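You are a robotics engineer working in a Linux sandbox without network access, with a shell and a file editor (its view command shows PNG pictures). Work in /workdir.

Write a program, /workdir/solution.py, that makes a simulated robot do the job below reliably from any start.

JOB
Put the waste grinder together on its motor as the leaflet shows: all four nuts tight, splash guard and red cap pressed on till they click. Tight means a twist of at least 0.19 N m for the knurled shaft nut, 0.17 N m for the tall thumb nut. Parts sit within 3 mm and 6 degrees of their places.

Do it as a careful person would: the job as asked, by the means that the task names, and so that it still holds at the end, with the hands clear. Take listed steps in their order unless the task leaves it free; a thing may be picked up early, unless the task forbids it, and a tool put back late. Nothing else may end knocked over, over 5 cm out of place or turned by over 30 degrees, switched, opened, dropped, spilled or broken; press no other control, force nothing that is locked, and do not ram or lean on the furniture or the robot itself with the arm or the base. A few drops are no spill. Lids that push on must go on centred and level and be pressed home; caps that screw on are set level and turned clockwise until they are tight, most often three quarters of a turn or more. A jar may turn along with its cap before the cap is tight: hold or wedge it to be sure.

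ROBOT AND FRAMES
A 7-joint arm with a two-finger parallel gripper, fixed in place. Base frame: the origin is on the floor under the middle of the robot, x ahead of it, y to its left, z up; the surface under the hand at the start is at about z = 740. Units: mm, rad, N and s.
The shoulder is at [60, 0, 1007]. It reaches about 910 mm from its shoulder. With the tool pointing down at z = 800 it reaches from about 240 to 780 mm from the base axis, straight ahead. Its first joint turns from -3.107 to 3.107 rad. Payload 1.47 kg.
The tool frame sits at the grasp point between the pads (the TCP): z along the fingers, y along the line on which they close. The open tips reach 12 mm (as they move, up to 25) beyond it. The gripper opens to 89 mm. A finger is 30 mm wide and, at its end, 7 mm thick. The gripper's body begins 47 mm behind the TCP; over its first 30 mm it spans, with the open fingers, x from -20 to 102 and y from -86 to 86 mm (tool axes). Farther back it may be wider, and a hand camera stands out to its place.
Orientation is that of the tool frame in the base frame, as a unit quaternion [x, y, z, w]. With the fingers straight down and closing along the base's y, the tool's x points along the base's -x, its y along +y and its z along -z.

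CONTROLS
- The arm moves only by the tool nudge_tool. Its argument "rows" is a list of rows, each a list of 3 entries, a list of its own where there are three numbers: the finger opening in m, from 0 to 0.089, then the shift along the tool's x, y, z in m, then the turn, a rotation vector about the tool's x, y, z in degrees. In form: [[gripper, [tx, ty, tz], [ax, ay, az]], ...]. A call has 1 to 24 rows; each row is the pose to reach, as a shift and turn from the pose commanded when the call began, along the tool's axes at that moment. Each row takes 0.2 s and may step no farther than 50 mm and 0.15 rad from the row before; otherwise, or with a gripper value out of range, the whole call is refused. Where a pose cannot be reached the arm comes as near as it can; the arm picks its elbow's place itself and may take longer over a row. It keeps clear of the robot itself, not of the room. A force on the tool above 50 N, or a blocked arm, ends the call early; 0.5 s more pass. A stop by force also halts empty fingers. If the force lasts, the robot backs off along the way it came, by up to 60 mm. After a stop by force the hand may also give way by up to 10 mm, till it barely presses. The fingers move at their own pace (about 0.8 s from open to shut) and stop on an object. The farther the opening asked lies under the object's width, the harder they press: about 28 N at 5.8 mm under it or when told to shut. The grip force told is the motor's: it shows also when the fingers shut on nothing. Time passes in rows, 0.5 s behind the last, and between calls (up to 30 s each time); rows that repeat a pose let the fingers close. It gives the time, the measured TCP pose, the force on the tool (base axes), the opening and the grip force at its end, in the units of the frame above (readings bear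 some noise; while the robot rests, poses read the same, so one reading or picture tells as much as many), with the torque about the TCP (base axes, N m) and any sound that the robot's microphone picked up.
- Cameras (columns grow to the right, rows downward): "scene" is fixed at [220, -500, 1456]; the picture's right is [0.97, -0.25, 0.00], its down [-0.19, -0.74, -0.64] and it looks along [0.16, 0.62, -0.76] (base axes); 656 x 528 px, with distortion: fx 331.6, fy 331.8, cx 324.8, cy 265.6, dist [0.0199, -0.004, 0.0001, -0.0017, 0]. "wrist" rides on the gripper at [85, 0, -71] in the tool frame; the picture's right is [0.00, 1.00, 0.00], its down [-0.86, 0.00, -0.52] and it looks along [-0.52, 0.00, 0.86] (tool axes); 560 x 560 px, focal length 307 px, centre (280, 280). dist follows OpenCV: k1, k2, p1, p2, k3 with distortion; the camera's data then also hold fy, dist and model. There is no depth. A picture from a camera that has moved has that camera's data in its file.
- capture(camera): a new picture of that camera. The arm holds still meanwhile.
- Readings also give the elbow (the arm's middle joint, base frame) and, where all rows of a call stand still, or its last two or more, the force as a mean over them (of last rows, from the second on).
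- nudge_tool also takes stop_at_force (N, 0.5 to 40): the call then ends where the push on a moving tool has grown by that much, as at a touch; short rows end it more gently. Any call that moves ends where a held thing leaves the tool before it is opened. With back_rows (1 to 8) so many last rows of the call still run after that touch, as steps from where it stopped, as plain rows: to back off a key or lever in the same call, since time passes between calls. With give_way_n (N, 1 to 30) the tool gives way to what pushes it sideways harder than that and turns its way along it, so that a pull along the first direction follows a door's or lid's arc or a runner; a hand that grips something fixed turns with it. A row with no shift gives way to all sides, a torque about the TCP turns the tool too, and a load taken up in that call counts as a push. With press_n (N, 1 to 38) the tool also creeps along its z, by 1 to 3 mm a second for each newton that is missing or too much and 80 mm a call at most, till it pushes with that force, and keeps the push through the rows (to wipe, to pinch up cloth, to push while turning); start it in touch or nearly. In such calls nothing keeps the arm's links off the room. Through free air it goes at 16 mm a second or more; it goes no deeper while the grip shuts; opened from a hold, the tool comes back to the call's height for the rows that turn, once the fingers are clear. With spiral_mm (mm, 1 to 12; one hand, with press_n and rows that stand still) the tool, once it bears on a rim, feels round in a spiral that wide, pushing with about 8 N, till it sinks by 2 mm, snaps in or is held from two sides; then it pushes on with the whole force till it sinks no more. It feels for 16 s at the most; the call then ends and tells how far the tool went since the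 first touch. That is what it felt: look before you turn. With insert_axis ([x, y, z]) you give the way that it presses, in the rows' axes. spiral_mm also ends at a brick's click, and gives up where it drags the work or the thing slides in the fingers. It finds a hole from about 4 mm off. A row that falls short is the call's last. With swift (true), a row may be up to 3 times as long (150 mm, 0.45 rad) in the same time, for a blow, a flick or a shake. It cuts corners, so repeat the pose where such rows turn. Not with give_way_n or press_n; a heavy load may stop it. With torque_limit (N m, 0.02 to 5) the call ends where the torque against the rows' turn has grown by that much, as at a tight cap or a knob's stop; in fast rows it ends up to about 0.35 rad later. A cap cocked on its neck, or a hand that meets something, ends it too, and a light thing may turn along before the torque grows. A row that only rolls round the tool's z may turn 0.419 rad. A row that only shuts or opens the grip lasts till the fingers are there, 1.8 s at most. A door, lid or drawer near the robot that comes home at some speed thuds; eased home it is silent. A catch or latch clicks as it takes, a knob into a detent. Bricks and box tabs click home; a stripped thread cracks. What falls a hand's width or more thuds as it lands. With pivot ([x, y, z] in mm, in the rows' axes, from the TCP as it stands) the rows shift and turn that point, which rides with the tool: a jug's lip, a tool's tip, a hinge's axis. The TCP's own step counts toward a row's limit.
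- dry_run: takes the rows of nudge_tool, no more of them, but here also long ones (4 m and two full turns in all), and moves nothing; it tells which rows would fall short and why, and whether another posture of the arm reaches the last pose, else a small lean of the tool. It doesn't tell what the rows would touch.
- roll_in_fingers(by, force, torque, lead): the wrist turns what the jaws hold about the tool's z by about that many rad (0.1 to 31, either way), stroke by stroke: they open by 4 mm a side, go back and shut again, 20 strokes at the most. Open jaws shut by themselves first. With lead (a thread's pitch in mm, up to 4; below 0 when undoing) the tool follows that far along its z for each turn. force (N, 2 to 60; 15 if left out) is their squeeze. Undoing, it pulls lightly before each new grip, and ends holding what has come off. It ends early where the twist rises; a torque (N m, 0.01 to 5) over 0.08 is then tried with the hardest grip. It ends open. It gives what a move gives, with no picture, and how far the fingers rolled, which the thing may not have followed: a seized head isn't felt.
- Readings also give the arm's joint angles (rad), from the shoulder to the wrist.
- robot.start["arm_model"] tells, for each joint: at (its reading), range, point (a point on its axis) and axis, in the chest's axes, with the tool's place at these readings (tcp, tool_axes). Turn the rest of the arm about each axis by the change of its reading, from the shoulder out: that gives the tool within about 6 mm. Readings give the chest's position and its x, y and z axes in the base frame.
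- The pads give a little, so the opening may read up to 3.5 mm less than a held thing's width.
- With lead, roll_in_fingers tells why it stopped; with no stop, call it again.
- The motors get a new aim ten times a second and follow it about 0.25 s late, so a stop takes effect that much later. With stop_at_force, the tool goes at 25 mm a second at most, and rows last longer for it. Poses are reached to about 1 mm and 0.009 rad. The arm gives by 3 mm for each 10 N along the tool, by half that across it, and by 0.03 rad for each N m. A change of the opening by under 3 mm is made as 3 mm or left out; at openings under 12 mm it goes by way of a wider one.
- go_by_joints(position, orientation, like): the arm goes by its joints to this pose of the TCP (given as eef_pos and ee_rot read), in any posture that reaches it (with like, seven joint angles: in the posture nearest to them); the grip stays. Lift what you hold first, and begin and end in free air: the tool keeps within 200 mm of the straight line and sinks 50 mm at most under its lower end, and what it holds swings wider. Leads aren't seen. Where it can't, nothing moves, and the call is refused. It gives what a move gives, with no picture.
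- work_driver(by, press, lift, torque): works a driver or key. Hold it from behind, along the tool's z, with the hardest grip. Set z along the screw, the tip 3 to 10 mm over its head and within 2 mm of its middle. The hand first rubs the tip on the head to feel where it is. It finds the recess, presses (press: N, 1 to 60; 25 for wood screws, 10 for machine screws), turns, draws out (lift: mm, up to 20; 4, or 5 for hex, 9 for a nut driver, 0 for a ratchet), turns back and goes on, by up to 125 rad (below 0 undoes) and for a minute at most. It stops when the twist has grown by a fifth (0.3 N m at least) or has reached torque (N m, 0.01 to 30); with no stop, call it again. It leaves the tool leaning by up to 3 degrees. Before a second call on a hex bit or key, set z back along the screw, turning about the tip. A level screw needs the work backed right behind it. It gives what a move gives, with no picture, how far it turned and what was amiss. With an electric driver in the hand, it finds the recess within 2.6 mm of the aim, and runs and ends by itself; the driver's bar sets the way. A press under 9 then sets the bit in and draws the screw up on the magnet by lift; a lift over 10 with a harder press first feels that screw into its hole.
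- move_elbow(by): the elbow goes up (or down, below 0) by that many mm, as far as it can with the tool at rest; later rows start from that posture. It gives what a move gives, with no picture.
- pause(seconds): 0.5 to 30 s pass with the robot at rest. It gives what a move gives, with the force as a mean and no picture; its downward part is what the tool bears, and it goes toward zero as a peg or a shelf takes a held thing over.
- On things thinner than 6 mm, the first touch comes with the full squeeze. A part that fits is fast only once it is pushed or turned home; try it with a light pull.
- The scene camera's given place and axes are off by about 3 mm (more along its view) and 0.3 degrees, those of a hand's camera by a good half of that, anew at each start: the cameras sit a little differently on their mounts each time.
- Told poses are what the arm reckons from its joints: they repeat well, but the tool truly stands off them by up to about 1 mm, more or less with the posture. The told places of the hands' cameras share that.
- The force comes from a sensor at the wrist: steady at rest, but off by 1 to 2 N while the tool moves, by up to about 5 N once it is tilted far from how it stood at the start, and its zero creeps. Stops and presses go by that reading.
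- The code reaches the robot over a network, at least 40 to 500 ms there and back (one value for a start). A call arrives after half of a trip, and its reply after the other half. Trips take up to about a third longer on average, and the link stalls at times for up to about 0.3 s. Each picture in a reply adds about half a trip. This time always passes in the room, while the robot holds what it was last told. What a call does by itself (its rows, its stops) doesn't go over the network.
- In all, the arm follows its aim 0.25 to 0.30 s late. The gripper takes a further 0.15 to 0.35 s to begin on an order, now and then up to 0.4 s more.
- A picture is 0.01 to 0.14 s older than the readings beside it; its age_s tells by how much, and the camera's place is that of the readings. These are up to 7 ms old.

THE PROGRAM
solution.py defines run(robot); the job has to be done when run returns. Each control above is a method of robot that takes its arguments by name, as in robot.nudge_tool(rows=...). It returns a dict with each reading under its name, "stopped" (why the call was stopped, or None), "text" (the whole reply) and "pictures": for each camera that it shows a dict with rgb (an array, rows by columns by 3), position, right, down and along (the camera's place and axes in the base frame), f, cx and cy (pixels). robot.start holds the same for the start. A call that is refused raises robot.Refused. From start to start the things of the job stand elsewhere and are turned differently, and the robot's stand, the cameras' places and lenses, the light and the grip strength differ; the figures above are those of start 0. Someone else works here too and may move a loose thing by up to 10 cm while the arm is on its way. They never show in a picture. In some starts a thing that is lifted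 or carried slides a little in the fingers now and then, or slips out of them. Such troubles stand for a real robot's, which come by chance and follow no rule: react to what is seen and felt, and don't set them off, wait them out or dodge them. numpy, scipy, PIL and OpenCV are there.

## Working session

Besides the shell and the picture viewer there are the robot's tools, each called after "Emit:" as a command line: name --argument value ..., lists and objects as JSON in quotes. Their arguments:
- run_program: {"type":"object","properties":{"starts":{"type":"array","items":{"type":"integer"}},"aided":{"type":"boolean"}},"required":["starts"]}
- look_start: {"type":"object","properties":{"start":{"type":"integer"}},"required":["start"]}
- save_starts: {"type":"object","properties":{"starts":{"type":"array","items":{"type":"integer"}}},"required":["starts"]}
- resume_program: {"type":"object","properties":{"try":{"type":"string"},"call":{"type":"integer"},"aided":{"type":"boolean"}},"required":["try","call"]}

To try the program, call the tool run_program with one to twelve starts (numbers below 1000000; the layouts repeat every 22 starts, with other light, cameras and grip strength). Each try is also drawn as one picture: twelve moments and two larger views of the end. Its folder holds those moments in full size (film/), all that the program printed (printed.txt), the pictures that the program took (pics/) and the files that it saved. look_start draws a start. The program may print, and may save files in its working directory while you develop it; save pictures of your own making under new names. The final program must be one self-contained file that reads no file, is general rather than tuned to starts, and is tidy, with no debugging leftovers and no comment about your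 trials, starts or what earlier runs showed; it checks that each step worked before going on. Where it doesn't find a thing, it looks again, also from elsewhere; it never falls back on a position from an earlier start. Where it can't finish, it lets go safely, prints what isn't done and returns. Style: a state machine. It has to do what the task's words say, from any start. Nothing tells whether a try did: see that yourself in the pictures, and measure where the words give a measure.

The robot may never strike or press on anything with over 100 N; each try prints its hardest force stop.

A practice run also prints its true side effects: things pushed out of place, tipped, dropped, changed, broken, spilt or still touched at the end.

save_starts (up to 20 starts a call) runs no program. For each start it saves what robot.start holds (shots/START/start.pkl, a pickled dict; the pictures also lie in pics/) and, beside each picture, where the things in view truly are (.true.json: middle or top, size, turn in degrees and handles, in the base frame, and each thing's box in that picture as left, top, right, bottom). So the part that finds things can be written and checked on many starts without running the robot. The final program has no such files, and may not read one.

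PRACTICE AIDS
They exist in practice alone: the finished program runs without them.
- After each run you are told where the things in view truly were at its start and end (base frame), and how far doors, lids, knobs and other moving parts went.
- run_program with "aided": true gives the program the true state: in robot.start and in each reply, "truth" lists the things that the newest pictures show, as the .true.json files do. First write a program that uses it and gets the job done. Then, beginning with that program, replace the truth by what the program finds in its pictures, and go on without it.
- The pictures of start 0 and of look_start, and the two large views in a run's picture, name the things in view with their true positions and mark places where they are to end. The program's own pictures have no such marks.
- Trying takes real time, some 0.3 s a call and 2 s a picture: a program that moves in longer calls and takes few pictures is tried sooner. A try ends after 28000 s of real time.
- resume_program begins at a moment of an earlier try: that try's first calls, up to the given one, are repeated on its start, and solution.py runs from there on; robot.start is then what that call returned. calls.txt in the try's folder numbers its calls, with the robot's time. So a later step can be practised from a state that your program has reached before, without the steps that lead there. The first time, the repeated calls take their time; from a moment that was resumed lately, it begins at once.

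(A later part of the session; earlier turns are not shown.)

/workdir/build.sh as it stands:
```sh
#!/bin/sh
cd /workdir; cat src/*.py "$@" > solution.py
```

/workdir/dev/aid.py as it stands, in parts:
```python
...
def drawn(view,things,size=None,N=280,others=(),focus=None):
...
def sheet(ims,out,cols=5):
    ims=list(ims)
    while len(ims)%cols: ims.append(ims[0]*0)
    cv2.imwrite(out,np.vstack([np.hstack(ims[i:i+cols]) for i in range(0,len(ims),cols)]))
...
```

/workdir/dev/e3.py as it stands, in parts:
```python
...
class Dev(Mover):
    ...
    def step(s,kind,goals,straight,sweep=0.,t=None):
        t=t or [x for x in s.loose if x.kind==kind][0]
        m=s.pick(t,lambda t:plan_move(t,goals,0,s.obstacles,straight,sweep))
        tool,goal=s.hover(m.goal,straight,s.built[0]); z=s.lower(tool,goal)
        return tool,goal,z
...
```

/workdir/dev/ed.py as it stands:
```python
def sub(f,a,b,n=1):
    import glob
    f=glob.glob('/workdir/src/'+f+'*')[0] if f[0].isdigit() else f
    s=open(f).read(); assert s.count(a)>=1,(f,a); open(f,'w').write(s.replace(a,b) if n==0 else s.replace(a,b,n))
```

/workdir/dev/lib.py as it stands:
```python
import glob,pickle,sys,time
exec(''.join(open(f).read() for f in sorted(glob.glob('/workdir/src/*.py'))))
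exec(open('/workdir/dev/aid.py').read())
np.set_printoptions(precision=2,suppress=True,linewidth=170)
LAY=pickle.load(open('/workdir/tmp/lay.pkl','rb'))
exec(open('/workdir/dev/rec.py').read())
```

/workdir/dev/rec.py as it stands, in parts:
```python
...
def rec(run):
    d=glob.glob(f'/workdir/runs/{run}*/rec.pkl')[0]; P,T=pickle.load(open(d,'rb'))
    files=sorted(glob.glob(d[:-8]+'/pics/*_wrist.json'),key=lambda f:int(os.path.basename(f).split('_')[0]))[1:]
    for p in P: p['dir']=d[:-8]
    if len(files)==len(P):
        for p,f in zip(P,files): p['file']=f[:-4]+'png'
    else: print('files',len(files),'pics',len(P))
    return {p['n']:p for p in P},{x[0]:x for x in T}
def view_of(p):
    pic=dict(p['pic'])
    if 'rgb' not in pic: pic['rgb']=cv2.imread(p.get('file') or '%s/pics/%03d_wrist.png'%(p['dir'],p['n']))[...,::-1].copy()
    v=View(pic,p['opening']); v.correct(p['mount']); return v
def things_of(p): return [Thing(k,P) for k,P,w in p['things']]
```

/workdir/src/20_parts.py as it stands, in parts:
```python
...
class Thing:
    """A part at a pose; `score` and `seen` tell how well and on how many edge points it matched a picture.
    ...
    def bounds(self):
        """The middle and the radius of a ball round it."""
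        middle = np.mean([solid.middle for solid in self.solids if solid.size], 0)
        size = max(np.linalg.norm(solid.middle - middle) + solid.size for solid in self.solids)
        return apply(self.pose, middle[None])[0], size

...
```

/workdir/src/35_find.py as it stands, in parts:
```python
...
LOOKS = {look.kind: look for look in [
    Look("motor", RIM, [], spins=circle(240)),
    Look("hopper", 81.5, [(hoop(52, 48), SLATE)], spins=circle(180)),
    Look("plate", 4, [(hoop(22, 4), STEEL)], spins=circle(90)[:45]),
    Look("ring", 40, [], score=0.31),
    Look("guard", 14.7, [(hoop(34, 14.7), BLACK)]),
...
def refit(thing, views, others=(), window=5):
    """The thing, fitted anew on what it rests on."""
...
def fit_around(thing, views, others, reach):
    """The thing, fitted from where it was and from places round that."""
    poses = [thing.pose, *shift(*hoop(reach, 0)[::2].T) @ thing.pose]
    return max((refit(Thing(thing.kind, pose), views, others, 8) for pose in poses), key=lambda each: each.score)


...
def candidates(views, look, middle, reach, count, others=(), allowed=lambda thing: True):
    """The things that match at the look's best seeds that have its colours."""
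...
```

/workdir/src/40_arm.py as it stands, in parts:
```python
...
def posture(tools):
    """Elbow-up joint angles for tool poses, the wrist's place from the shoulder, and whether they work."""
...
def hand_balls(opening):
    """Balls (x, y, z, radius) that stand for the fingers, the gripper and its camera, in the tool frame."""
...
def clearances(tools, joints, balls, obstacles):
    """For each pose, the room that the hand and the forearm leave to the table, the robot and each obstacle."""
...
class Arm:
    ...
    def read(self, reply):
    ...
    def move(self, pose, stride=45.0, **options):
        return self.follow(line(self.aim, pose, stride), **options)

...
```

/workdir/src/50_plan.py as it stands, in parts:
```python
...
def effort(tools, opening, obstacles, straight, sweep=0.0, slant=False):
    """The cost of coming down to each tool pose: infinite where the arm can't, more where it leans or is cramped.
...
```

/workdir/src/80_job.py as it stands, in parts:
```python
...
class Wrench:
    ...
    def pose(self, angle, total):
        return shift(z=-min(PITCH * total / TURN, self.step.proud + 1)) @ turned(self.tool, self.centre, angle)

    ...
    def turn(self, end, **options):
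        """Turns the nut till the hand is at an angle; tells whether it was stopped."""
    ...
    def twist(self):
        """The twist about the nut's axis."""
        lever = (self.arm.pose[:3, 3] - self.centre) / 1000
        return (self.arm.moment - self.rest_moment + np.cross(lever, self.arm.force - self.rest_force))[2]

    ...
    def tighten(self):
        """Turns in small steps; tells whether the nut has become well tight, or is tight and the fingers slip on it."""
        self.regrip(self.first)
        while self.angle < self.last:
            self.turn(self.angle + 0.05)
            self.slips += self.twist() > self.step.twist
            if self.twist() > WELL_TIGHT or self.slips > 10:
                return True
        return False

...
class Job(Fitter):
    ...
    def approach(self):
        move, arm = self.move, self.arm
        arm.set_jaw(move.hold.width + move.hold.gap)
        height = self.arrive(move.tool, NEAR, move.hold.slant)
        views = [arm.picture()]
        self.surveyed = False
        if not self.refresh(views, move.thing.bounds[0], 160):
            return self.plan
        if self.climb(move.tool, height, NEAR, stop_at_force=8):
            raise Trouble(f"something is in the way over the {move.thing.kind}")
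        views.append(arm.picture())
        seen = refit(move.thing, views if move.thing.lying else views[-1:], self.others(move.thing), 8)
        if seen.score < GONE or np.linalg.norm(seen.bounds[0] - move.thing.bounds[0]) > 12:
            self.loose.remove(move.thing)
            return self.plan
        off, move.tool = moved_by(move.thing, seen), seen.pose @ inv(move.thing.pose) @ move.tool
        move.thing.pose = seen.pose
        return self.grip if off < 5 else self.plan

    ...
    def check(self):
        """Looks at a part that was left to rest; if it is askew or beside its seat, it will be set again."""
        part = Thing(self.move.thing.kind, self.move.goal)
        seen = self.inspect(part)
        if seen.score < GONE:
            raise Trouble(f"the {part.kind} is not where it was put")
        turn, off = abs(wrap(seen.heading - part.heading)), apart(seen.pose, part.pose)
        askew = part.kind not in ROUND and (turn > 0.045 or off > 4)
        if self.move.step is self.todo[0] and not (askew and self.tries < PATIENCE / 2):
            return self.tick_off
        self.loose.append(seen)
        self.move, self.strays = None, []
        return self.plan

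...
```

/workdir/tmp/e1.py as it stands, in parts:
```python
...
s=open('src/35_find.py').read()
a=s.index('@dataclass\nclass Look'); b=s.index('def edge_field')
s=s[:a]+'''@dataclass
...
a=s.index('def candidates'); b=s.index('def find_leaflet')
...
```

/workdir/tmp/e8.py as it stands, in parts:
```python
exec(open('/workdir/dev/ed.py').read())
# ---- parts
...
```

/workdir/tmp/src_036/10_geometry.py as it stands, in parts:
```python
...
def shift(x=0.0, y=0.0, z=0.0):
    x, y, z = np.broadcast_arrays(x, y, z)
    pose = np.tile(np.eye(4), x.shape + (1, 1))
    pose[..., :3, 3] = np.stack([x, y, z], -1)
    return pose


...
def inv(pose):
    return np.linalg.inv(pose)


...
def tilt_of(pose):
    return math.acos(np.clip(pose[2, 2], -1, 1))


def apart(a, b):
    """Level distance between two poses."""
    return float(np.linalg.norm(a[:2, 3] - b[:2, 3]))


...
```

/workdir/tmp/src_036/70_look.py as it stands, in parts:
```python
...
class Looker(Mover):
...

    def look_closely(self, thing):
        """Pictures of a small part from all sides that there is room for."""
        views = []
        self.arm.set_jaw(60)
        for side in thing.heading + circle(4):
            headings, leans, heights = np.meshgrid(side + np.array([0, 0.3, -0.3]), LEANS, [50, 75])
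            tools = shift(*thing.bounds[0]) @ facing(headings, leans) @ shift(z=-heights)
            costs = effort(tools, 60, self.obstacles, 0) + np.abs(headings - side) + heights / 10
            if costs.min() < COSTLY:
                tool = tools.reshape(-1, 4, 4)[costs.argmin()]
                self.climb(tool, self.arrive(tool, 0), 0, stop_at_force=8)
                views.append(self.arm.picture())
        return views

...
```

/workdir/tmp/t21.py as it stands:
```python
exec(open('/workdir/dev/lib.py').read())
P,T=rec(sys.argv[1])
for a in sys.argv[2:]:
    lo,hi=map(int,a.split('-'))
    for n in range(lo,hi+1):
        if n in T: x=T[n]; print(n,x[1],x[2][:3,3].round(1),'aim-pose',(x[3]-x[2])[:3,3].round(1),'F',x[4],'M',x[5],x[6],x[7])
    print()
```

```bash
cd /workdir && cat tmp/z6.py; grep -n "GONE *=\|FOUND *=\|FOUND, GONE" src/*; sed -n '/^def refit/,/^def [a-qs-z]/p' src/3*.py; python tmp/t21.py 040_start153 144-150; python tmp/t21.py 040_start145 305-312
```

```text
# crops round the lugs in recorded pictures: RUN n n n
exec(open('/workdir/dev/lib.py').read())
from PIL import Image
ims=[]
for arg in sys.argv[1:]:
    r,ns=arg.split(':'); P,T=rec(r)
    for n in map(int,ns.split(',')):
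        n=min(P,key=lambda k:abs(k-n)); p=P[n]; v=view_of(p)
        c=p['target'][2][:3,3] if p['target'] and p['state'] in('check','align') else p['target'][1][:3,3] if p['target'] else None
        if c is None: c=np.array([t['centre'] for t in p['truth'] if 'lug' in t['name']][-1],float)
        u=v.project(c[None]+[0,0,5])[0]; h=int(max(24,30*v.focus/np.linalg.norm(v.eye-c)))
        im=np.pad(v.rgb,((200,200),(200,200),(0,0)))[int(u[1])-h+200:int(u[1])+h+200,int(u[0])-h+200:int(u[0])+h+200]
        im=cv2.resize(im,(240,240),interpolation=cv2.INTER_CUBIC); cv2.putText(im,'%s %d %s'%(r[-3:],n,p['state']),(3,14),0,.45,(255,0,0),1); ims.append(im)
while len(ims)%7: ims.append(0*ims[0])
Image.fromarray(np.vstack([np.hstack(ims[k:k+7]) for k in range(0,len(ims),7)])).save('tmp/a.png')
src/35_find.py:6:FOUND, GONE = 0.43, 0.24
def refit(thing, views, others=(), window=5):
    """The thing, fitted anew on what it rests on."""
    if thing.reclining:
        return fit_lying(thing, views, others)
    fits = [fit(Thing(thing.kind, thing.pose), views, window=window, others=others)]
    if thing.kind == "lug" and not thing.lying:
        rough = on_brass(thing.pose, views, 12, math.pi)
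        for pose in (rough, rough @ shift(9) @ rz(math.pi)):
            fits.append(fit(Thing(thing.kind, on_brass(pose, views, 3, 0.4)), views, window=4, others=others))
    if thing.kind in ("motor", "plate", "hopper"):
        fits.append(respin(fits[0], views, others))
    return max(fits, key=lambda each: each.score)


def fit_around(thing, views, others, reach):
145 263.5 [434.2 115.2 802.9] aim-pose [  0.1  -0.2 139.9] F [-0.1 -0.2 -0.1] M [ 0.04 -0.03  0.  ] 38.7 0.0
147 265.1 [436.3 116.3 782.4] aim-pose [-2.  -1.3 20.3] F [-0.1 -0.6 -0.1] M [ 0.08 -0.03 -0.01] 38.7 0.1
148 266.6 [436.4 116.8 771.2] aim-pose [-0.7 -0.9 11.5] F [ 0.3 -0.2  0.6] M [ 0.06 -0.02  0.01] 38.7 0.0
149 268.8 [436.4 116.4 942.7] aim-pose [   0.     0.4 -171.5] F [-0.3  0.1 -0.4] M [-0.02 -0.05 -0.01] 38.7 0.1
150 272.9 [ 400.5  -45.  1026.2] aim-pose [ 35.9 161.8 -83.2] F [-0.3  0.2  0.5] M [-0.07  0.02 -0.06] 38.7 0.0

305 632.7 [487.6 125.7 993.9] aim-pose [-70.  -32.   -3.3] F [ 0.9 -0.6 -0.8] M [0.12 0.14 0.  ] 41.2 0.1
307 641.8 [487.9 125.8 808.3] aim-pose [ -0.3   0.1 186.2] F [ 0.9  0.  -1. ] M [0.04 0.15 0.03] 41.2 0.1
309 644.3 [486.  126.2 789.3] aim-pose [ 1.6 -0.3 18.7] F [ 0.9 -1.6  2. ] M [0.04 0.22 0.04] 41.5 0.5
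310 645.7 [486.  126.6 787.1] aim-pose [-1.2  0.7  0.9] F [ 1.  -1.5  1.1] M [0.06 0.2  0.03] 41.5 0.9
311 648.5 [483.8 127.4 994.5] aim-pose [   2.2   -0.8 -207.4] F [ 0.6 -0.3 -1.1] M [ 0.1   0.11 -0.01] 41.2 0.0
312 652.1 [ 385.5  108.4 1026.2] aim-pose [100.5  18.2 -31.7] F [ 0.4 -0.3 -0.3] M [0.05 0.02 0.01] 41.2 0.1
```

```bash
cd /workdir && cat src/30*.py
```

```text
# ---------------------------------------------------------------- pictures

CAMERA = np.array([[0, -0.856, -0.517, 85.0], [1, 0, 0, 0], [0, -0.517, 0.856, -70.3], [0, 0, 0, 1]])
RAY_STEPS = np.r_[0.6, 1.3, 2:20:1.5, 20:170:4.0]


def knuckle_angle(opening):
    """How far the links that carry the fingers are swung out."""
    return math.asin((opening / 2 - 9) / 55)


def tip_reach(opening):
    """How far the fingertips stand beyond the TCP; they swing out as the fingers close."""
    return 55 * math.cos(knuckle_angle(opening)) - 29.7


def in_sight(points, solids, eye):
    """Which points the solids don't hide from `eye`."""
    rays = points[:, None] + unit(eye - points)[:, None] * RAY_STEPS[:, None]
    return np.all([solid.distance(rays).min(1) > -0.001 for solid in solids], 0)


def outline(solids, eye):
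    """Points and tangents of the edges that show from `eye`."""
    points, tangents = map(np.vstack, zip(*(solid.edges(eye) for solid in solids)))
    shown = in_sight(points, solids, eye)
    return points[shown], tangents[shown]


class View:
    """A picture of the wrist camera, with the camera's pose."""

    def __init__(self, picture, opening):
        self.rgb = picture["rgb"]
        self.focus, self.centre = picture["f"], np.array([picture["cx"], picture["cy"]])
        self.told = shift(*picture["position"])
        axes = np.array([picture["right"], picture["down"], picture["along"]])
        self.told[:3, :3] = Rotation.from_matrix(axes.T).as_matrix()
        self.smooth = cv2.GaussianBlur(self.rgb.astype(np.float32), (0, 0), 0.7)
        self.free = self.beside_fingers(opening)
        self.correct(np.eye(4))

    def correct(self, mount):
        """Sets how the camera truly sits, against where it is said to sit."""
        self.pose = self.told @ mount
        self.back, self.eye = inv(self.pose), self.pose[:3, 3]

    @cached_property
    def field(self):
        return cv2.GaussianBlur(edge_field(self.smooth, self.free), (0, 0), 1.0)

    @cached_property
    def yellowness(self):
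        return np.log((self.smooth[..., :2].mean(2) + 6) / (self.smooth[..., 2] + 6))

    def beside_fingers(self, opening):
        free = np.ones(self.rgb.shape[:2], np.uint8)
        free[505:] = 0
        blocks = [(15, 0, 6.5, 18, 0), (15, 0, 13, 45, 16), (18, 2, 20, 62, 40), (18, 0, 55, 85, 58)]
        for side in (1, -1):
            for half, inner, outer, far, near in blocks:
                corners = np.array([[x, side * (opening / 2 + y), tip_reach(opening) - z]
                                    for x in (half, -half) for y in (inner, outer) for z in (far, near)])
                local = apply(inv(CAMERA), corners)
                pixels = self.centre + self.focus * local[:, :2] / local[:, 2:]
                cv2.fillConvexPoly(free, cv2.convexHull(pixels.astype(np.int32)), 0)
        return cv2.erode(free, np.ones((13, 13), np.uint8), borderValue=0)

    def beside(self, things, level):
        """The pixels in which neither the fingers nor the things hide what lies at a level over the table."""
        free = self.free.copy()
        for thing in things:
            for solid in thing.solids:
                points = apply(thing.pose, solid.edges(solid.middle)[0])
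                if points[:, 2].max() > TABLE + min(level - 2, 12) and apply(self.back, points)[:, 2].min() > 10:
                    cv2.fillConvexPoly(free, cv2.convexHull(self.project(points).astype(np.int32)), 0)
        return free

    def project(self, points):
        local = points @ self.back[:3, :3].T + self.back[:3, 3]
        return self.centre + self.focus * local[..., :2] / np.maximum(local[..., 2:], 1e-3)

    @staticmethod
    def sample(image, pixels):
        pixels = np.clip(pixels, -9, 9999).astype(np.float32)
        grid = pixels.reshape(len(pixels), -1, 2)
        values = cv2.remap(image, grid[..., 0], grid[..., 1], cv2.INTER_LINEAR)
        return values.reshape(pixels.shape[:-1] + image.shape[2:])

    def colour(self, points):
        """The logarithm of the middling colour at the points, or None if few of them show."""
        pixels = self.project(points)
        pixels = pixels[self.sample(self.free, pixels) > 0]
        return np.log(np.median(self.sample(self.smooth, pixels), 0) + 3) if len(pixels) > 4 else None

    def match(self, points, tangents, window):
        """The nearest clear edge across each model edge: its pixel, its normal and its weight."""
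        pixels = self.project(points)
        along = unit(self.project(points + 0.1 * tangents) - pixels)
        normals = along[:, ::-1] * [-1, 1]
        steps = np.arange(-window - 1.5, window + 1.6, 0.5)
        probes = pixels[:, None] + normals[:, None] * steps[:, None]
        shade = sum(self.sample(self.smooth, probes + along[:, None] * k) for k in (-1.5, 0, 1.5)) / 3
        slope = np.linalg.norm(shade[:, 2:] - shade[:, :-2], axis=2) / (shade[:, 1:-1].mean(2) + 25)
        left, middle, right, steps = slope[:, :-2], slope[:, 1:-1], slope[:, 2:], steps[2:-2]
        merit = np.sqrt(middle) * (middle >= left) * (middle > right) * np.exp(-0.5 * (steps / (0.6 * window)) ** 2)
        best = np.arange(len(points)), merit.argmax(1)
        left, middle, right = left[best], middle[best], right[best]
        offset = steps[best[1]] + np.clip(0.25 * (left - right) / np.minimum(left - 2 * middle + right, -1e-6), -1, 1)
        weights = np.clip((middle - 0.02) / 0.08, 0, 1) * (merit[best] > 0)
        return pixels + normals * offset[:, None], normals, weights

    def edges_of(self, thing, others=()):
        """The thing's edges that this picture can show, in its own frame."""
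        if not self.sample(self.free, self.project(thing.skin)).any():
            return np.zeros((2, 0, 3))
        points, tangents = outline(thing.solids, apply(inv(thing.pose), self.eye[None])[0])
        placed = apply(thing.pose, points)
        shown = self.sample(self.free, self.project(placed)) > 0
        middle, size = thing.bounds
        for other in others:
            centre, radius = other.bounds
            if np.linalg.norm(np.cross(centre - middle, unit(self.eye - middle))) > radius + size or not shown.any():
                continue
            back = inv(other.pose)
            shown[shown] = in_sight(apply(back, placed[shown]), other.solids, apply(back, self.eye[None])[0])
        return points[shown], tangents[shown]


# ---------------------------------------------------------------- fitting models to pictures

LEVEL = np.eye(4)
ON_TABLE = (30, 30, 0.03, 1e-4, 1e-4, 0.5)
MOUNT_SLACK = (1.5, 1.5, 1.5, 0.004, 0.004, 0.004)


def fit(thing, views, slack=ON_TABLE, window=8.0, others=(), axes=LEVEL, mount=None):
    """The thing, moved till its edges lie on those in the views, with the share of them that match.

    `slack` tells how far it may shift along and turn about `axes`. With `mount`, the camera's seat is
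    fitted as well, in place.
    """
    if thing.kind in ROUND and not thing.lying and axes is LEVEL:
        slack = (*slack[:5], 1e-4)
    frame = axes.copy()
    frame[:3, 3] = thing.bounds[0]
    prior = np.r_[slack, MOUNT_SLACK if mount is not None else [1e-6] * 6] ** -2.0 * 0.3
    moved, seat = replace(thing, score=0.0, seen=0), np.zeros(6) if mount is None else untwist(mount)
    total, edges = np.r_[np.zeros(6), seat], []
    for k, width in enumerate(np.r_[np.geomspace(window, 1.5, 6), 1.5]):
        for view in views if mount is not None else ():
            view.correct(mount)
        if k in (0, 3):
            edges = [(view, *view.edges_of(moved, others)) for view in views]
            edges = [each for each in edges if len(each[1]) > 5]
        if not edges:
            return moved
        slopes, misses, weights = map(np.concatenate, zip(*(misfit(*each, moved.pose, frame, width) for each in edges)))
        step = np.zeros(12)
        for _ in range(4):
            trust = weights / (1 + ((misses + slopes @ step) / (0.3 * width)) ** 2)
            step = -np.linalg.solve(slopes.T @ (slopes * trust[:, None]) + np.diag(prior),
                                    slopes.T @ (trust * misses) + prior * total)
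        total += step
        moved.pose = frame @ twist(total[:6]) @ inv(frame) @ thing.pose
        if mount is not None:
            mount[:] = twist(total[6:])
    moved.score = float(np.mean(weights * np.exp(-0.5 * (misses / 0.8) ** 2)))
    moved.seen = len(weights)
    return moved


def misfit(view, points, tangents, pose, frame, window):
    """How each edge point's miss changes with the thing's and the camera's pose; the misses; their weights."""
    points = apply(pose, points)
    found, normals, weights = view.match(points, tangents @ pose[:3, :3].T, window)
    local = apply(view.back, points)
    depth = np.maximum(local[:, 2:], 1.0)
    pull = np.c_[normals, -(normals * local[:, :2]).sum(1, keepdims=True) / depth] * view.focus / depth
    turned = pull @ view.pose[:3, :3].T @ frame[:3, :3]
    slopes = np.c_[turned, np.cross(apply(inv(frame), points), turned), -pull, -np.cross(local, pull)]
    return slopes, ((view.project(points) - found) * normals).sum(1), weights
```

```bash
cd /workdir && sed -n '/^def fit_lying/,/^def refit/p' src/35*.py; cat dev/rec.py; python tmp/z6.py 040_start145:36,38,306,308,336,339 040_start153:144,146,172
```

```text
def fit_lying(thing, views, others=()):
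    """A thumb nut that lies flat, with one end on another thing, or tipped onto its head."""
    def merit(nut):
        gap = min([other.distance(nut.skin).min() for other in others], default=np.inf)
        possible = nut is fits[0] or nut.leaning and (gap < 3 or tilt_of(nut.pose) > 1.75)
        return nut.score + possible + 0.06 * (nut is fits[0]) - 0.2 * (gap < -3)

    middle = (thing.pose @ shift(z=27))[:2, 3]
    axes, fits = rz(thing.heading), []
    for tilt in np.radians([82, 70, 96, 110]):
        guess = Thing(thing.kind, shift(*middle) @ axes @ ry(tilt) @ shift(z=-27)).grounded()
        fits.append(fit(guess, views, (20, 20, 1, 1e-4, 0.1, 0.3) if fits else ON_TABLE, 5, others, axes))
    return max(fits, key=merit)


def respin(thing, views, others):
    """The thing, fitted at the turn about its axis that suits the views best."""
    pose = likeliest(views, thing.kind, thing.pose @ rz(np.radians(np.arange(-90, 90, 2))))
    return fit(Thing(thing.kind, pose), views, window=3, others=others)


def on_brass(pose, views, reach, swing):
    """A lug's pose, shifted within `reach` and turned within `swing` till it covers the most brass in the views."""
    tail = np.array([(x, y, 0) for x in (9.5, 12.5, 15.6) for y in (-4.3, 4.3)])
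    points = np.vstack([face + [0, 0, z] for face in (hoop(7, 0), tail) for z in (1, 10)])
    steps = np.linspace(-1, 1, 13)
    x, y, turn = (each.ravel() for each in np.meshgrid(reach * steps, reach * steps, swing * np.linspace(-1, 1, 25)))
    poses = pose @ shift(x, y) @ rz(turn)
    placed = apply(poses, points)
    brass = sum(view.sample(view.yellowness, view.project(placed)).sum(1) for view in views)
    return poses[brass.argmax()]


def refit(thing, views, others=(), window=5):
import json,os
def rec(run):
    d=glob.glob(f'/workdir/runs/{run}*/rec.pkl')[0]; P,T=pickle.load(open(d,'rb'))
    files=sorted(glob.glob(d[:-8]+'/pics/*_wrist.json'),key=lambda f:int(os.path.basename(f).split('_')[0]))[1:]
    for p in P: p['dir']=d[:-8]
    if len(files)==len(P):
        for p,f in zip(P,files): p['file']=f[:-4]+'png'
    else: print('files',len(files),'pics',len(P))
    return {p['n']:p for p in P},{x[0]:x for x in T}
def view_of(p):
    pic=dict(p['pic'])
    if 'rgb' not in pic: pic['rgb']=cv2.imread(p.get('file') or '%s/pics/%03d_wrist.png'%(p['dir'],p['n']))[...,::-1].copy()
    v=View(pic,p['opening']); v.correct(p['mount']); return v
def things_of(p): return [Thing(k,P) for k,P,w in p['things']]
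```

View /workdir/tmp/a.png

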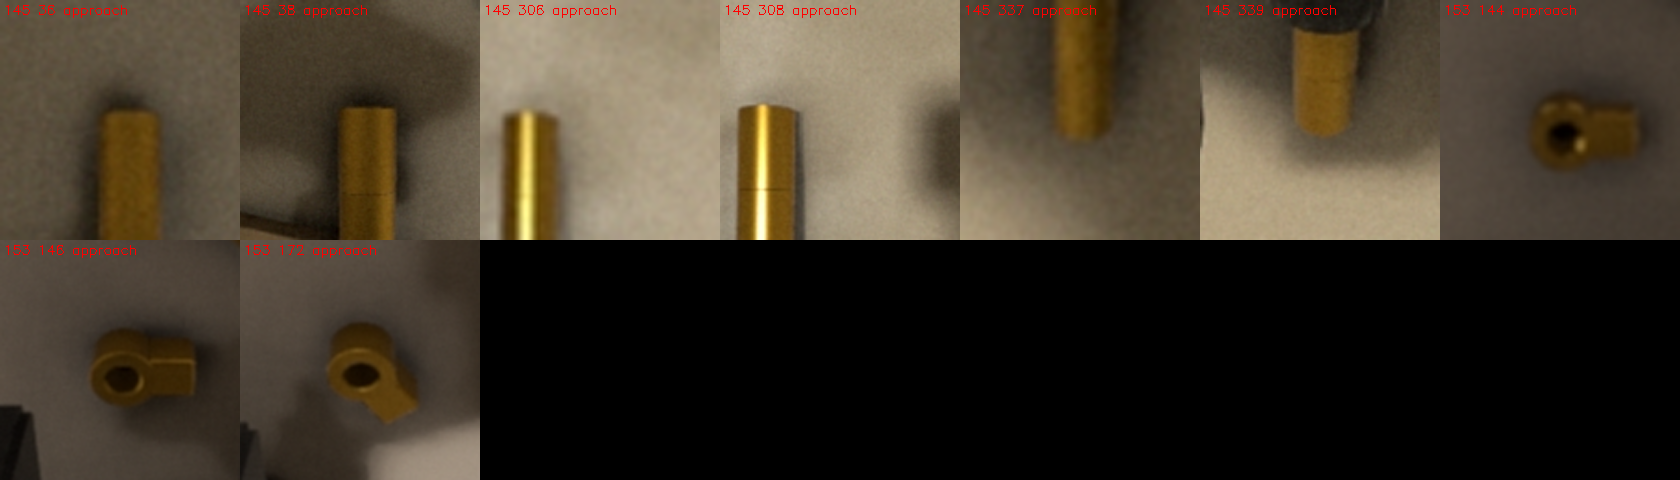

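```bash
cd /workdir && sed -n '/^def fit_around/,/^def [a-eg-z]/p' src/35*.py; sed -n 30,37p runs/040_start153/log.txt | cut -c1-200; grep -n "stop" runs/040_start153/log.txt | head -5|cut -c1-200; for d in runs/03[67]_* runs/040_*; do awk '/== /{k=$4} /approach [0-9]/{split($3,a,"/"); print k,a[1]}' $d/log.txt; done | sort | awk '{n[$1]++; if(n[$1]<=7) s[$1]=s[$1]" "$2} END{for(k in s) print k,n[k],s[k]}'
```

```text
def fit_around(thing, views, others, reach):
    """The thing, fitted from where it was and from places round that."""
    poses = [thing.pose, *shift(*hoop(reach, 0)[::2].T) @ thing.pose]
    return max((refit(Thing(thing.kind, pose), views, others, 8) for pose in poses), key=lambda each: each.score)


def fit_rest(thing, views, others):
    """A part that has dropped or tipped, the way that it has come to rest."""
    fits = [fit_around(thing, views, others, 6)]
    if thing.kind in ROLLERS:
        foot = shift(*thing.bounds[0][:2], TABLE)
        sides = foot @ rz(thing.heading + circle(16)[np.r_[-3:5]]) @ tipped(thing.kind, TURN / 4)
        fits += [refit(Thing(thing.kind, pose), views, others, 8) for pose in (foot, *sides)]
    seen = max(fits, key=lambda each: each.score)
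    if seen.kind not in MOUTHS or seen.kind == "lug" and seen.lying:
        return seen
    return max(seen, seen.upended(), key=lambda end: mouth_shade(end, views))


def mouth_shade(thing, views):
 135 align     | base 0.54/309 [-0.7  0.1  0.2]   
 137 seat     n1 over -1.3 dxy [ 0.3 -1.1] F [-0.8 -0.4  4.3]  
 140 check    0.70/59 [-0.1 -1.6 -1.5]   
 141 plan     == lug -> table cost 1.2 lean -2 j7 -2.9 h3  (6s)
 141 approach 0.62/85 off 0.5  top lug36  
 147 grip     TROUBLE Trouble('the fingers met something by the lug') open 38.7 sq 0.0 F [ 0.3 -0.2  0.6]
 149 recover   
     motor 0.57 fits 1 [-0. -0. -0.] 1s
48:      > 197 stopped in row 3: the held thing left the tool; 
49: 194 carry    TROUBLE Trouble('stopped while lifting: stopped in row 3: the held thing left the tool; the commanded pose is now the measured one') open 0.0 sq 22.2 F [-0.3 -0.2 -0.2]
69:      > 277 heard: thud | stopped in row 6: the held thing left the tool; 
70: 274 carry    TROUBLE Trouble('stopped while lifting: stopped in row 6: the held thing left the tool; the commanded pose is now the measured one') open 0.0 sq 22.8 F [ 0.1 -0.5  0. ]
80:      > 387 stopped in row 5: the torque grew by the amount asked; 
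spacer 42  0.00 0.30 0.56 0.61 0.61 0.63 0.63
guard 37  0.29 0.33 0.33 0.36 0.39 0.39 0.39
cap 37  0.51 0.56 0.56 0.56 0.58 0.59 0.61
shaft 37  0.66 0.66 0.70 0.70 0.71 0.72 0.72
hopper 38  0.42 0.55 0.55 0.59 0.59 0.59 0.60
plate 38  0.05 0.16 0.51 0.53 0.56 0.57 0.58
ring 44  0.05 0.35 0.38 0.42 0.45 0.45 0.47
lug 101  0.55 0.58 0.58 0.60 0.60 0.61 0.62
thumb 252  0.27 0.30 0.38 0.40 0.41 0.41 0.42
seal 43  0.00 0.00 0.00 0.04 0.63 0.65 0.65
```

```bash
cd /workdir && cat > tmp/w3.py <<'E'
exec(open('/workdir/dev/lib.py').read())
P,T=rec('040_start153')
for n in (143,145,147,148,149): print(n,T[n][2][:3,3],T[n][8],posture(T[n][2])[0])
for r,ns in (('040_start145',(306,308)),('037_start125',(506,508))):
    P,T=rec(r); V=[view_of(P[n]) for n in ns]; p=P[ns[1]]; th=things_of(p); t=Thing(p['target'][0],p['target'][1]); O=[x for x in th if apart(x.pose,t.pose)>0.01]
    for f in (lambda:refit(t,V,O,8),lambda:fit_around(t,V,O,10),lambda:fit_around(t,V,O,14)):
        t0=time.time(); s=f(); print(r,'%.2f'%s.score,s.seen,(s.bounds[0]-t.bounds[0]),'tilt %.0f'%math.degrees(tilt_of(s.pose)),'%.1fs'%(time.time()-t0))
E
python tmp/w3.py; grep -h -B1 -A2 "approach 0.\(30\|38\|4[0-4]\)" runs/03[67]_*/log.txt runs/040_*/log.txt | grep -A3 "thumb" | cut -c1-130
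```

```text
143 [434.4 115.1 942.5] [ 0.36 -0.26 -0.06  2.39 -0.02  0.98 -2.92] [ 0.3  -0.26  0.    2.39 -0.01  0.97 -2.94]
145 [434.2 115.2 802.9] [ 0.36  0.03 -0.07  2.56 -0.01  0.52 -2.94] [ 0.3   0.03  0.    2.56 -0.01  0.52 -2.93]
147 [436.3 116.3 782.4] [ 0.36  0.1  -0.06  2.56  0.    0.45 -2.92] [ 0.3   0.1   0.    2.56 -0.01  0.45 -2.91]
148 [436.4 116.8 771.2] [ 0.36  0.13 -0.06  2.56  0.01  0.41 -2.92] [ 0.3   0.13  0.    2.56 -0.01  0.41 -2.91]
149 [436.4 116.4 942.7] [ 0.36 -0.25 -0.05  2.39 -0.02  0.97 -2.9 ] [ 0.3  -0.25  0.    2.39 -0.01  0.97 -2.91]
040_start145 0.27 198 [-3.3   1.05 -0.  ] tilt 82 0.1s
040_start145 0.35 197 [-10.23  -3.66  -0.  ] tilt 82 1.0s
040_start145 0.28 198 [-12.5  -1.2   0. ] tilt 82 1.0s
037_start125 0.40 200 [-1.65 -1.42  0.03] tilt 82 0.1s
037_start125 0.40 200 [-1.65 -1.42  0.03] tilt 82 0.9s
037_start125 0.40 200 [-1.65 -1.42  0.03] tilt 82 0.9s
 323 plan     == thumb nut -> motor cost 2.4 lean 0 j7 -0.1   
 323 approach 0.42/92 off 2.2  top thu33  
 329 grip     open 24.8 sq 27.8  
 339 align     | base 0.48/243 [-0.5 -0.4 -0.6]   
--
 556 plan     == thumb nut -> motor cost 3.1 lean 0 j7 0.0   
 556 approach 0.38/92 off 1.6  top thu38  
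 562 grip     open 24.8 sq 28.1  
 573 align     | base 0.63/29 [-0.3 -1.4  0.1]   
```

```bash
cd /workdir && cat > tmp/w3.py <<'E'
exec(open('/workdir/dev/lib.py').read())
ims=[]
for r,ns in (('040_start145',(306,308)),('037_start125',(506,508))):
    P,T=rec(r); V=[view_of(P[n]) for n in ns]; p=P[ns[1]]; th=things_of(p); t=Thing(p['target'][0],p['target'][1]); O=[x for x in th if apart(x.pose,t.pose)>0.01]
    s=refit(t,V,O,8)
    for v in V: ims+= [drawn(v,[t],N=300,size=70),drawn(v,[s],N=300,size=70)]
    for k in (1,2):
        t0=time.time(); c=candidates(V[-k:],LOOKS['thumb nut'],t.bounds[0],40,3,O); print([('%.2f'%e.score,e.bounds[0]-t.bounds[0],round(math.degrees(e.heading-t.heading))) for e in c],time.time()-t0)
sheet(ims,'tmp/a.png',4)
E
python tmp/w3.py; sed -n '/^def candidates/,/^def [abd-z]/p' src/35*.py; sed -n '/^LOOKS/,/^FALLEN/p' src/35*.py
```

```text
[('0.67', array([-17.56,  -7.51,  -0.  ]), -1)] 0.43097424507141113
[('0.66', array([-17.34,  -7.8 ,  -0.  ]), -1)] 0.3090474605560303
[('0.59', array([-3.99, -3.15,  0.03]), 0)] 0.33782076835632324
[('0.60', array([-4.23, -2.24,  0.03]), 1)] 0.4258768558502197
def candidates(views, look, middle, reach, count, others=(), allowed=lambda thing: True):
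    """The things that match at the look's best seeds that have its colours."""
    def likely(thing):
        return allowed(thing) and painted(thing, views, look.paints)

    guesses, found = (Thing(look.kind, pose) for pose in seeds(views, look, middle, reach, others)), []
    for thing in islice(filter(likely, guesses), count):
        if len(look.spins) > 1:
            pose = fit(thing, views, (9, 9, 0.03, 1e-4, 1e-4, 1e-4), 3, others).pose
            thing.pose = likeliest(views, look.kind, pose @ rz(look.spins))
        found.append(refit(thing, views, others, 3))
    return [thing for thing in found if thing.score > look.score]


def find_leaflet(views, bench):
LOOKS = {look.kind: look for look in [
    Look("motor", RIM, [], spins=circle(240)),
    Look("hopper", 81.5, [(hoop(52, 48), SLATE)], spins=circle(180)),
    Look("plate", 4, [(hoop(22, 4), STEEL)], spins=circle(90)[:45]),
    Look("ring", 40, [], score=0.31),
    Look("guard", 14.7, [(hoop(34, 14.7), BLACK)]),
    Look("holder", 8.5, [(hoop(14, 8.5) * [4, 1, 1], WOOD)], circle(90)[:45]),
    Look("thumb nut", 11, NUT_PAINTS, circle(32), rest=LYING, depth=16, score=0.5),
    Look("seal", 9, [(hoop(10.5, 9), BLUE)]),
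    Look("cap", 18.6, [(hoop(6, 18.6), RED)]),
    Look("shaft nut", 16, [(hoop(8.5, 16), BLACK)]),
    Look("spacer", 10, [(hoop(8.6, 10), WHITE)]),
    Look("lug", 11, [(np.vstack([hoop(6, 11), np.linspace([7, 0, 11], [14, 0, 11], 6)]), BRASS)], circle(20)),
]}
ROLLERS = {"seal": BLUE, "cap": RED, "shaft nut": BLACK, "spacer": WHITE}
# The radii of a ring in the mouth or chamfer that only the underside has, and of one on the flat round it.
MOUTHS = {"cap": (6.0, 9.5), "shaft nut": (5.2, 6.8), "lug": (5.2, 6.8)}
UNDECIDED = 0.115
FALLEN = [
```

View /workdir/tmp/a.png

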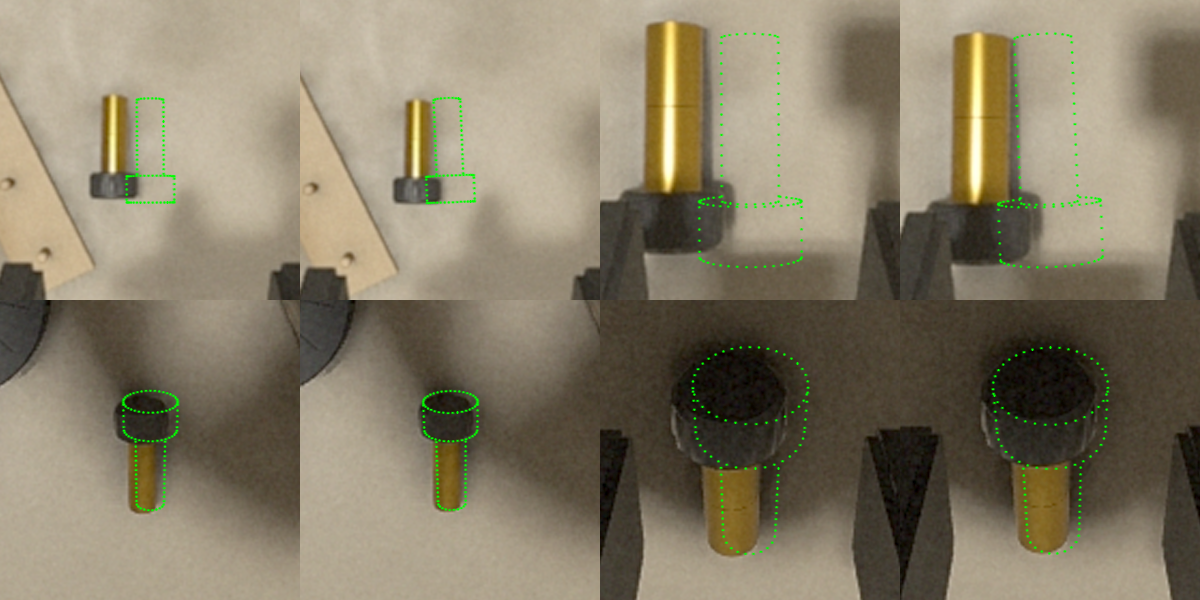

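```bash
cd /workdir && cp -r src tmp/src_040 && cat > tmp/e1.py <<'E'
exec(open('/workdir/dev/ed.py').read())
sub('80','''            self.turn(self.angle + 0.05)
''','''            # The plate creeps round under the shaft nut, so that nut is hurried while it is still slack.
            hurry = self.step.kind == "shaft nut" and self.twist() < self.step.twist
            self.turn(min(self.angle + (0.1 if hurry else 0.05), self.last))
''')
sub('80','''        seen = refit(move.thing, views if move.thing.lying else views[-1:], self.others(move.thing), 8)
''','''        seen = self.sight(move.thing, views if move.thing.lying else views[-1:])
''')
sub('80','turn > 0.045','turn > 0.037')
sub('70','''    def look_closely(self, thing):
''','''    def sight(self, thing, views):
        """The thing as the views show it; a thumb nut that matches poorly may have rolled a little way."""
        look, others = LOOKS[thing.kind], self.others(thing)
        fits = [refit(thing, views, others, 8)]
        if thing.reclining and fits[0].score < look.score:
            fits += candidates(views, look, thing.bounds[0], 30, 3, others)
        return max(fits, key=lambda each: each.score)

    def look_closely(self, thing):
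''')
E
python tmp/e1.py; awk 'length>120{print FILENAME": "FNR}' src/*; cat > tmp/w3.py <<'E'
exec(open('/workdir/dev/lib.py').read())
class L(Looker):
    def __init__(s,O): s.loose,s.built,s.room=O,[],[]
for r,ns in (('040_start145',(306,308)),('037_start125',(506,508)),('040_start145',(36,38))):
    P,T=rec(r); V=[view_of(P[n]) for n in ns]; p=P[ns[1]]; th=things_of(p); t=Thing(p['target'][0],p['target'][1]); O=[x for x in th if apart(x.pose,t.pose)>0.01]
    s=L(O).sight(t,V); print(r,s.score,s.bounds[0]-t.bounds[0],math.degrees(tilt_of(s.pose)),math.degrees(tilt_of(t.pose)))
print(P[38]['tool'].round(2),[ (T[n][2][:3,3],T[n][4]) for n in (37,39,40) ])
E
python tmp/w3.py; grep -n "^class Mover\|^class Looker" src/*; sed -n 4,9p runs/040_start145/log.txt | cut -c1-200
```

```text
040_start145 0.6560018619997666 [-17.35  -7.8   -0.  ] 81.99997968042587 82.00012570887223
037_start125 0.5997661294633219 [-4.23 -2.23  0.03] 81.99993134926645 82.00000703456658
040_start145 0.6719168471140966 [ 1.19 -0.66 -3.29] 72.61217373439877 71.48207555395658
[[  0.28   0.96  -0.03 410.6 ]
 [  0.95  -0.28  -0.1  122.  ]
 [ -0.11  -0.    -0.99 813.8 ]
 [  0.     0.     0.     1.  ]] [(array([410.6, 122. , 813.8]), array([-0.3,  0.4,  0.2])), (array([411.3, 121.3, 791.2]), array([0. , 0.4, 0.3])), (array([411.5, 121. , 785.4]), array([-0.5,  0.1,  1.1]))]
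src/60_hand.py:15:class Mover:
src/70_look.py:14:class Looker(Mover):
  16 survey   hop67 pla67 rin51 gua69 hol58 thu68L thu65 thu64 sea75 cap61 sha71 spa72 lug67 lug64 lack []  (43s)
  34 plan     == thumb nut -> table cost 0.2 lean -6 j7 -0.8   (12s)
  34 approach 0.67/243 off 4.5  top   
  39 grip     TROUBLE Trouble('the fingers met something by the thumb nut') open 40.9 sq 0.2 F [-0.5  0.1  1.1]
  41 recover   
     motor 0.62 fits 1 [ 0. -0.  0.] 1s
```

```bash
cd /workdir && sed -n '/^def effort/,$p' src/50*.py | grep -v "^$" | sed -n 1,125p
```

```text
def effort(tools, opening, obstacles, straight, sweep=0.0, slant=False):
    """The cost of coming down to each tool pose: infinite where the arm can't, more where it leans or is cramped.
    The last `straight` mm must be plumb, and there must be room to turn by `sweep` either way.
    """
    shape, tools = tools.shape[:-2], tools.reshape(-1, 4, 4)
    _, first, back = np.unique(np.round(tools[:, :3] * [20, 20, 20, 1]).reshape(-1, 12) + 0.0, True, True, axis=0)
    tools, balls = tools[first], hand_balls(opening)
    joints, wrist, good = posture(tools)
    good &= posture(shift(z=straight) @ tools)[2] & (tools[:, 2, 2] < -0.1)
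    lean, roll = np.arccos(np.clip(-tools[:, 2, 2], -1, 1)), np.abs(joints[:, 6])
    stretch = np.exp((np.minimum(np.linalg.norm(wrist, axis=-1), 700) - STRETCH) / 12)
    strain = 4 * lean + stretch + 0.3 * joints[:, 4] ** 2 + 0.1 * roll ** 2 + 6 * (roll > 2.98)
    rough, cost = np.full((2, len(tools)), np.inf)
    rough[good] = strain[good] + cramp(clearances(tools[good], joints[good], balls, obstacles))
    best = np.argsort(rough)[:min(500, np.isfinite(rough).sum())]
    ways = raised(tools[best, None], RISES, slant)
    for angle in (sweep, -sweep) if sweep else ():
        ways = np.concatenate([ways, turned(tools[best], (tools[best] @ shift(z=20))[:, :3, 3], angle)[:, None]], 1)
    way_joints, _, reached = posture(ways)
    smooth = reached.all(1) & np.all(np.abs(way_joints - joints[best, None]) < 1.5, (1, 2))
    cost[best] = np.where(smooth, strain[best] + cramp(clearances(ways, way_joints, balls, obstacles).min(1)), np.inf)
    return cost[back.ravel()].reshape(shape)
def cramp(rooms):
    """The cost of leaving so little room to the obstacles; the first of them is the table."""
    return np.where(rooms.min(-1) > 1, (8 * np.exp(-np.maximum(rooms[..., 1:], 0) / 4)).sum(-1), np.inf)
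# ---------------------------------------------------------------- the leaflet
@dataclass
class Step:
    """A kind's seats in the frame of what it goes `on`; it comes down plumb from `drop` mm above them.
    It first bears `proud` mm over its seat, and is left to rest, screwed to a `twist` (N m) or pressed till it clicks.
    """
    kind: str
    on: str
    seats: np.ndarray
    drop: float
    proud: float = 0.0
    twist: float = 0.0
    clicks: bool = False
ANY_TURN = rz(circle(24))
PLATE_LEAD = 0.05  # The shaft nut takes the plate along a little as it gets tight.
LEAFLET = [
    Step("seal", "motor", shift(z=FLOOR) @ ANY_TURN, 55),
    Step("spacer", "motor", shift(z=112) @ ANY_TURN, 45),
    Step("plate", "motor", shift(z=122) @ rz(TURN / 4 + PLATE_LEAD + circle(2)), 35),
    *[Step("lug", "plate", rz([side]) @ shift(PIN_CIRCLE, 0, 3), 22) for side in circle(2)],
    Step("shaft nut", "motor", shift(z=138) @ ANY_TURN, 22, 7.5, twist=0.19),
    Step("ring", "motor", shift(z=FLOOR) @ ANY_TURN, 55),
    Step("hopper", "motor", shift(z=[RIM]), 48),
    *[Step("thumb nut", "motor", shift(x, y, 120) @ ANY_TURN, 27, 7.5, twist=0.17) for x, y in STUDS],
    Step("guard", "hopper", shift(z=72.6) @ ANY_TURN, 20, 1.0, clicks=True),
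    Step("cap", "hopper", shift(-INLET_CIRCLE, 0, 58.7) @ ANY_TURN, 22, 1.3, clicks=True),
]
STAND_UP = Step("thumb nut", "holder", (PEGS[:, None] @ ANY_TURN).reshape(-1, 4, 4), 24)
@dataclass
class Move:
    """A part's way from where it is to a goal."""
    thing: Thing
    step: Step
    hold: Hold
    tool: np.ndarray
    goal: np.ndarray
    cost: float
def cheapest(moves):
    return min(filter(None, moves), key=lambda move: move.cost, default=None)
def plan_move(thing, step, goals, obstacles, mishaps, extras=0.0):
    """The cheapest grip and goal, of goals that cost `extras` more; None if no grip serves both ends.
    A round part that is upside down is laid on the side that faces away from the hand.
    """
    moves, aside, spins = [], step.on == "table", thing.inverted and thing.kind in ROUND
    for hold, *choices in ways_to_hold(thing, aside):
        tools = grips(thing, hold, *choices)
        taking = effort(tools, hold.width + hold.gap, obstacles + [thing], 15, slant=hold.slant)
        taking += distrust(tools, mishaps) + hold.cost
        best = [k for k in np.argsort(taking)[:24 if aside else None] if np.isfinite(taking[k])]
        if best:
            grasps = inv(thing.pose) @ tools[best, None]
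            spun = goals @ rz(-np.arctan2(grasps[..., 1, 2], grasps[..., 0, 2]) * spins)
            ends = spun @ grasps
            putting = effort(ends, min(hold.width + RELEASE_GAP, 89), obstacles, step.drop, 0.4 * bool(step.twist))
            costs = taking[best, None] + putting + distrust(ends, mishaps) + extras
            grip, goal = np.unravel_index(costs.argmin(), costs.shape)
            moves.append(Move(thing, step, hold, tools[best[grip]], spun[grip, goal], costs[grip, goal]))
    return cheapest(move for move in moves if move.cost < COSTLY)
def rests_for(thing):
    """How the thing may be left on the table, and at what cost.
    An overturned one is turned back by a quarter turn, or so far that it tips the rest of the way, if there is room.
    """
    if not thing.overturned:
        return np.array([LYING if thing.lying else LEVEL]), np.zeros(1)
    angles = np.linspace(0, TURN / 4, 31)
    poses = np.array([tipped(thing.kind, TURN / 4 * thing.inverted + angle) for angle in angles])
    balance = np.argmax([Thing(thing.kind, pose).bounds[0][2] for pose in poses])
    short, drops = [0, round(0.3 * balance), round(0.6 * balance), -1], np.array([[2.5], [6]])
    return (shift(z=drops) @ poses[short]).reshape(-1, 4, 4), (12 * angles[short] + 0.3 * drops).ravel()
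def free_places(thing, bench, obstacles, heading):
    """Roomy places on the table within easy reach, in all turns, and their costs.
    `heading` is the handiest turn; a part that is left overturned needs room for a leaning hand instead.
    """
    size = thing.bounds[1]
    x, y = np.meshgrid(np.arange(size - 225, 130, 15), np.arange(-320, 260, 15))
    points = (bench @ shift(x.ravel(), y.ravel()))[:, :3, 3]
    room = np.min([other.distance(points + [0, 0, 6]) for other in obstacles], 0) - size
    merit = (np.minimum(room, 40) + 0.3 * np.minimum(np.linalg.norm(points - bench[:3, 3], axis=1), 190)
             - 0.08 * np.abs(np.linalg.norm((points - SHOULDER)[:, :2], axis=1) - 480))
    chosen = [k for k in np.argsort(-merit) if room[k] > 8][:24:6]
    turns, (rests, costs) = circle(24), rests_for(thing)
    places = shift(*points[chosen].T)[:, None] @ rz(heading + turns)
    unhandy = 4 * np.abs(wrap(turns))[:, None] * (thing.reclining or thing.kind not in ROUND)
    if thing.overturned:
        next_grips = places[:, :, None] @ shift(z=32) @ facing(circle(2), np.radians([-44, 44]))
        awkward = np.minimum(effort(next_grips, 45, obstacles, 15).min(-1, keepdims=True), 14) - 4
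        unhandy = np.where(rests[:, 2, 2] < 0.1, awkward, 0.25 * unhandy)
    goals = places[:, :, None] @ rests
    return goals.reshape(-1, 4, 4), (unhandy + costs - 0.1 * merit[chosen, None, None]).ravel()
```

```bash
cd /workdir && cat > tmp/w3.py <<'E'
exec(open('/workdir/dev/lib.py').read())
class L(Looker):
    def __init__(s,O): s.loose,s.built,s.room=O,[],[]
for r,ns in (('040_start145',(36,38)),('040_start153',(144,146))):
    P,T=rec(r); V=[view_of(P[n]) for n in ns]; p=P[ns[1]]; th=things_of(p); t=Thing(p['target'][0],p['target'][1]); O=[x for x in th if apart(x.pose,t.pose)>0.01]
    s=L(O).sight(t,V if t.lying else V[-1:]); tool=shift(z=-35)@p['tool']; t2=s.pose@inv(t.pose)@tool
    for x in (tool,t2): print(r,effort(x[None],p['opening'],O,15), dict((o.kind,round(c,1)) for o,c in zip([Thing('seal',x)]+O+O,np.delete(clearances(x,posture(x)[0],hand_balls(p['opening']),O),[1,2])) if c<15))
print(effort(shift(2000,0,0)[None],30,O,15))
E
python tmp/w3.py; python - <<'E'
exec(open('/workdir/dev/lib.py').read())
import os; os.chdir('/workdir')
ims=[]
for r,n in (('040_start145',38),('040_start153',146)):
    P,T=rec(r); p=P[n]; ims.append(drawn(view_of(p),[t for t in things_of(p) if t.kind in('holder',p['target'][0])][:0]+[Thing(p['target'][0],p['target'][1])],N=400,size=130))
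sheet(ims,'tmp/a.png',2)
E
```

```text
040_start145 [6.26] {'seal': np.float64(13.2), 'holder': np.float64(1.3)}
040_start145 [inf] {'seal': np.float64(10.0), 'holder': np.float64(0.5)}
040_start153 [inf] {'seal': np.float64(3.1), 'thumb nut': np.float64(13.4), 'motor': np.float64(4.6), 'plate': np.float64(-1.8)}
040_start153 [inf] {'seal': np.float64(3.1), 'motor': np.float64(4.0), 'plate': np.float64(-3.5)}
[inf]
```

View /workdir/tmp/a.png

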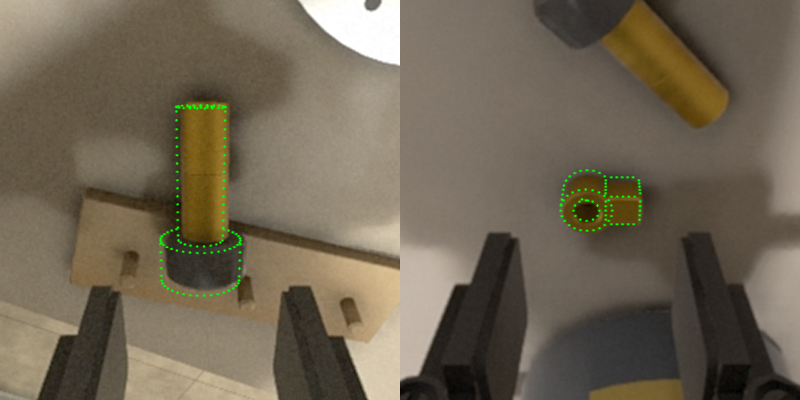

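```bash
cd /workdir && ./build.sh dev/aid.py dev/log.py && python -c "import ast;ast.parse(open('solution.py').read())"
```

```text
(no output)
```

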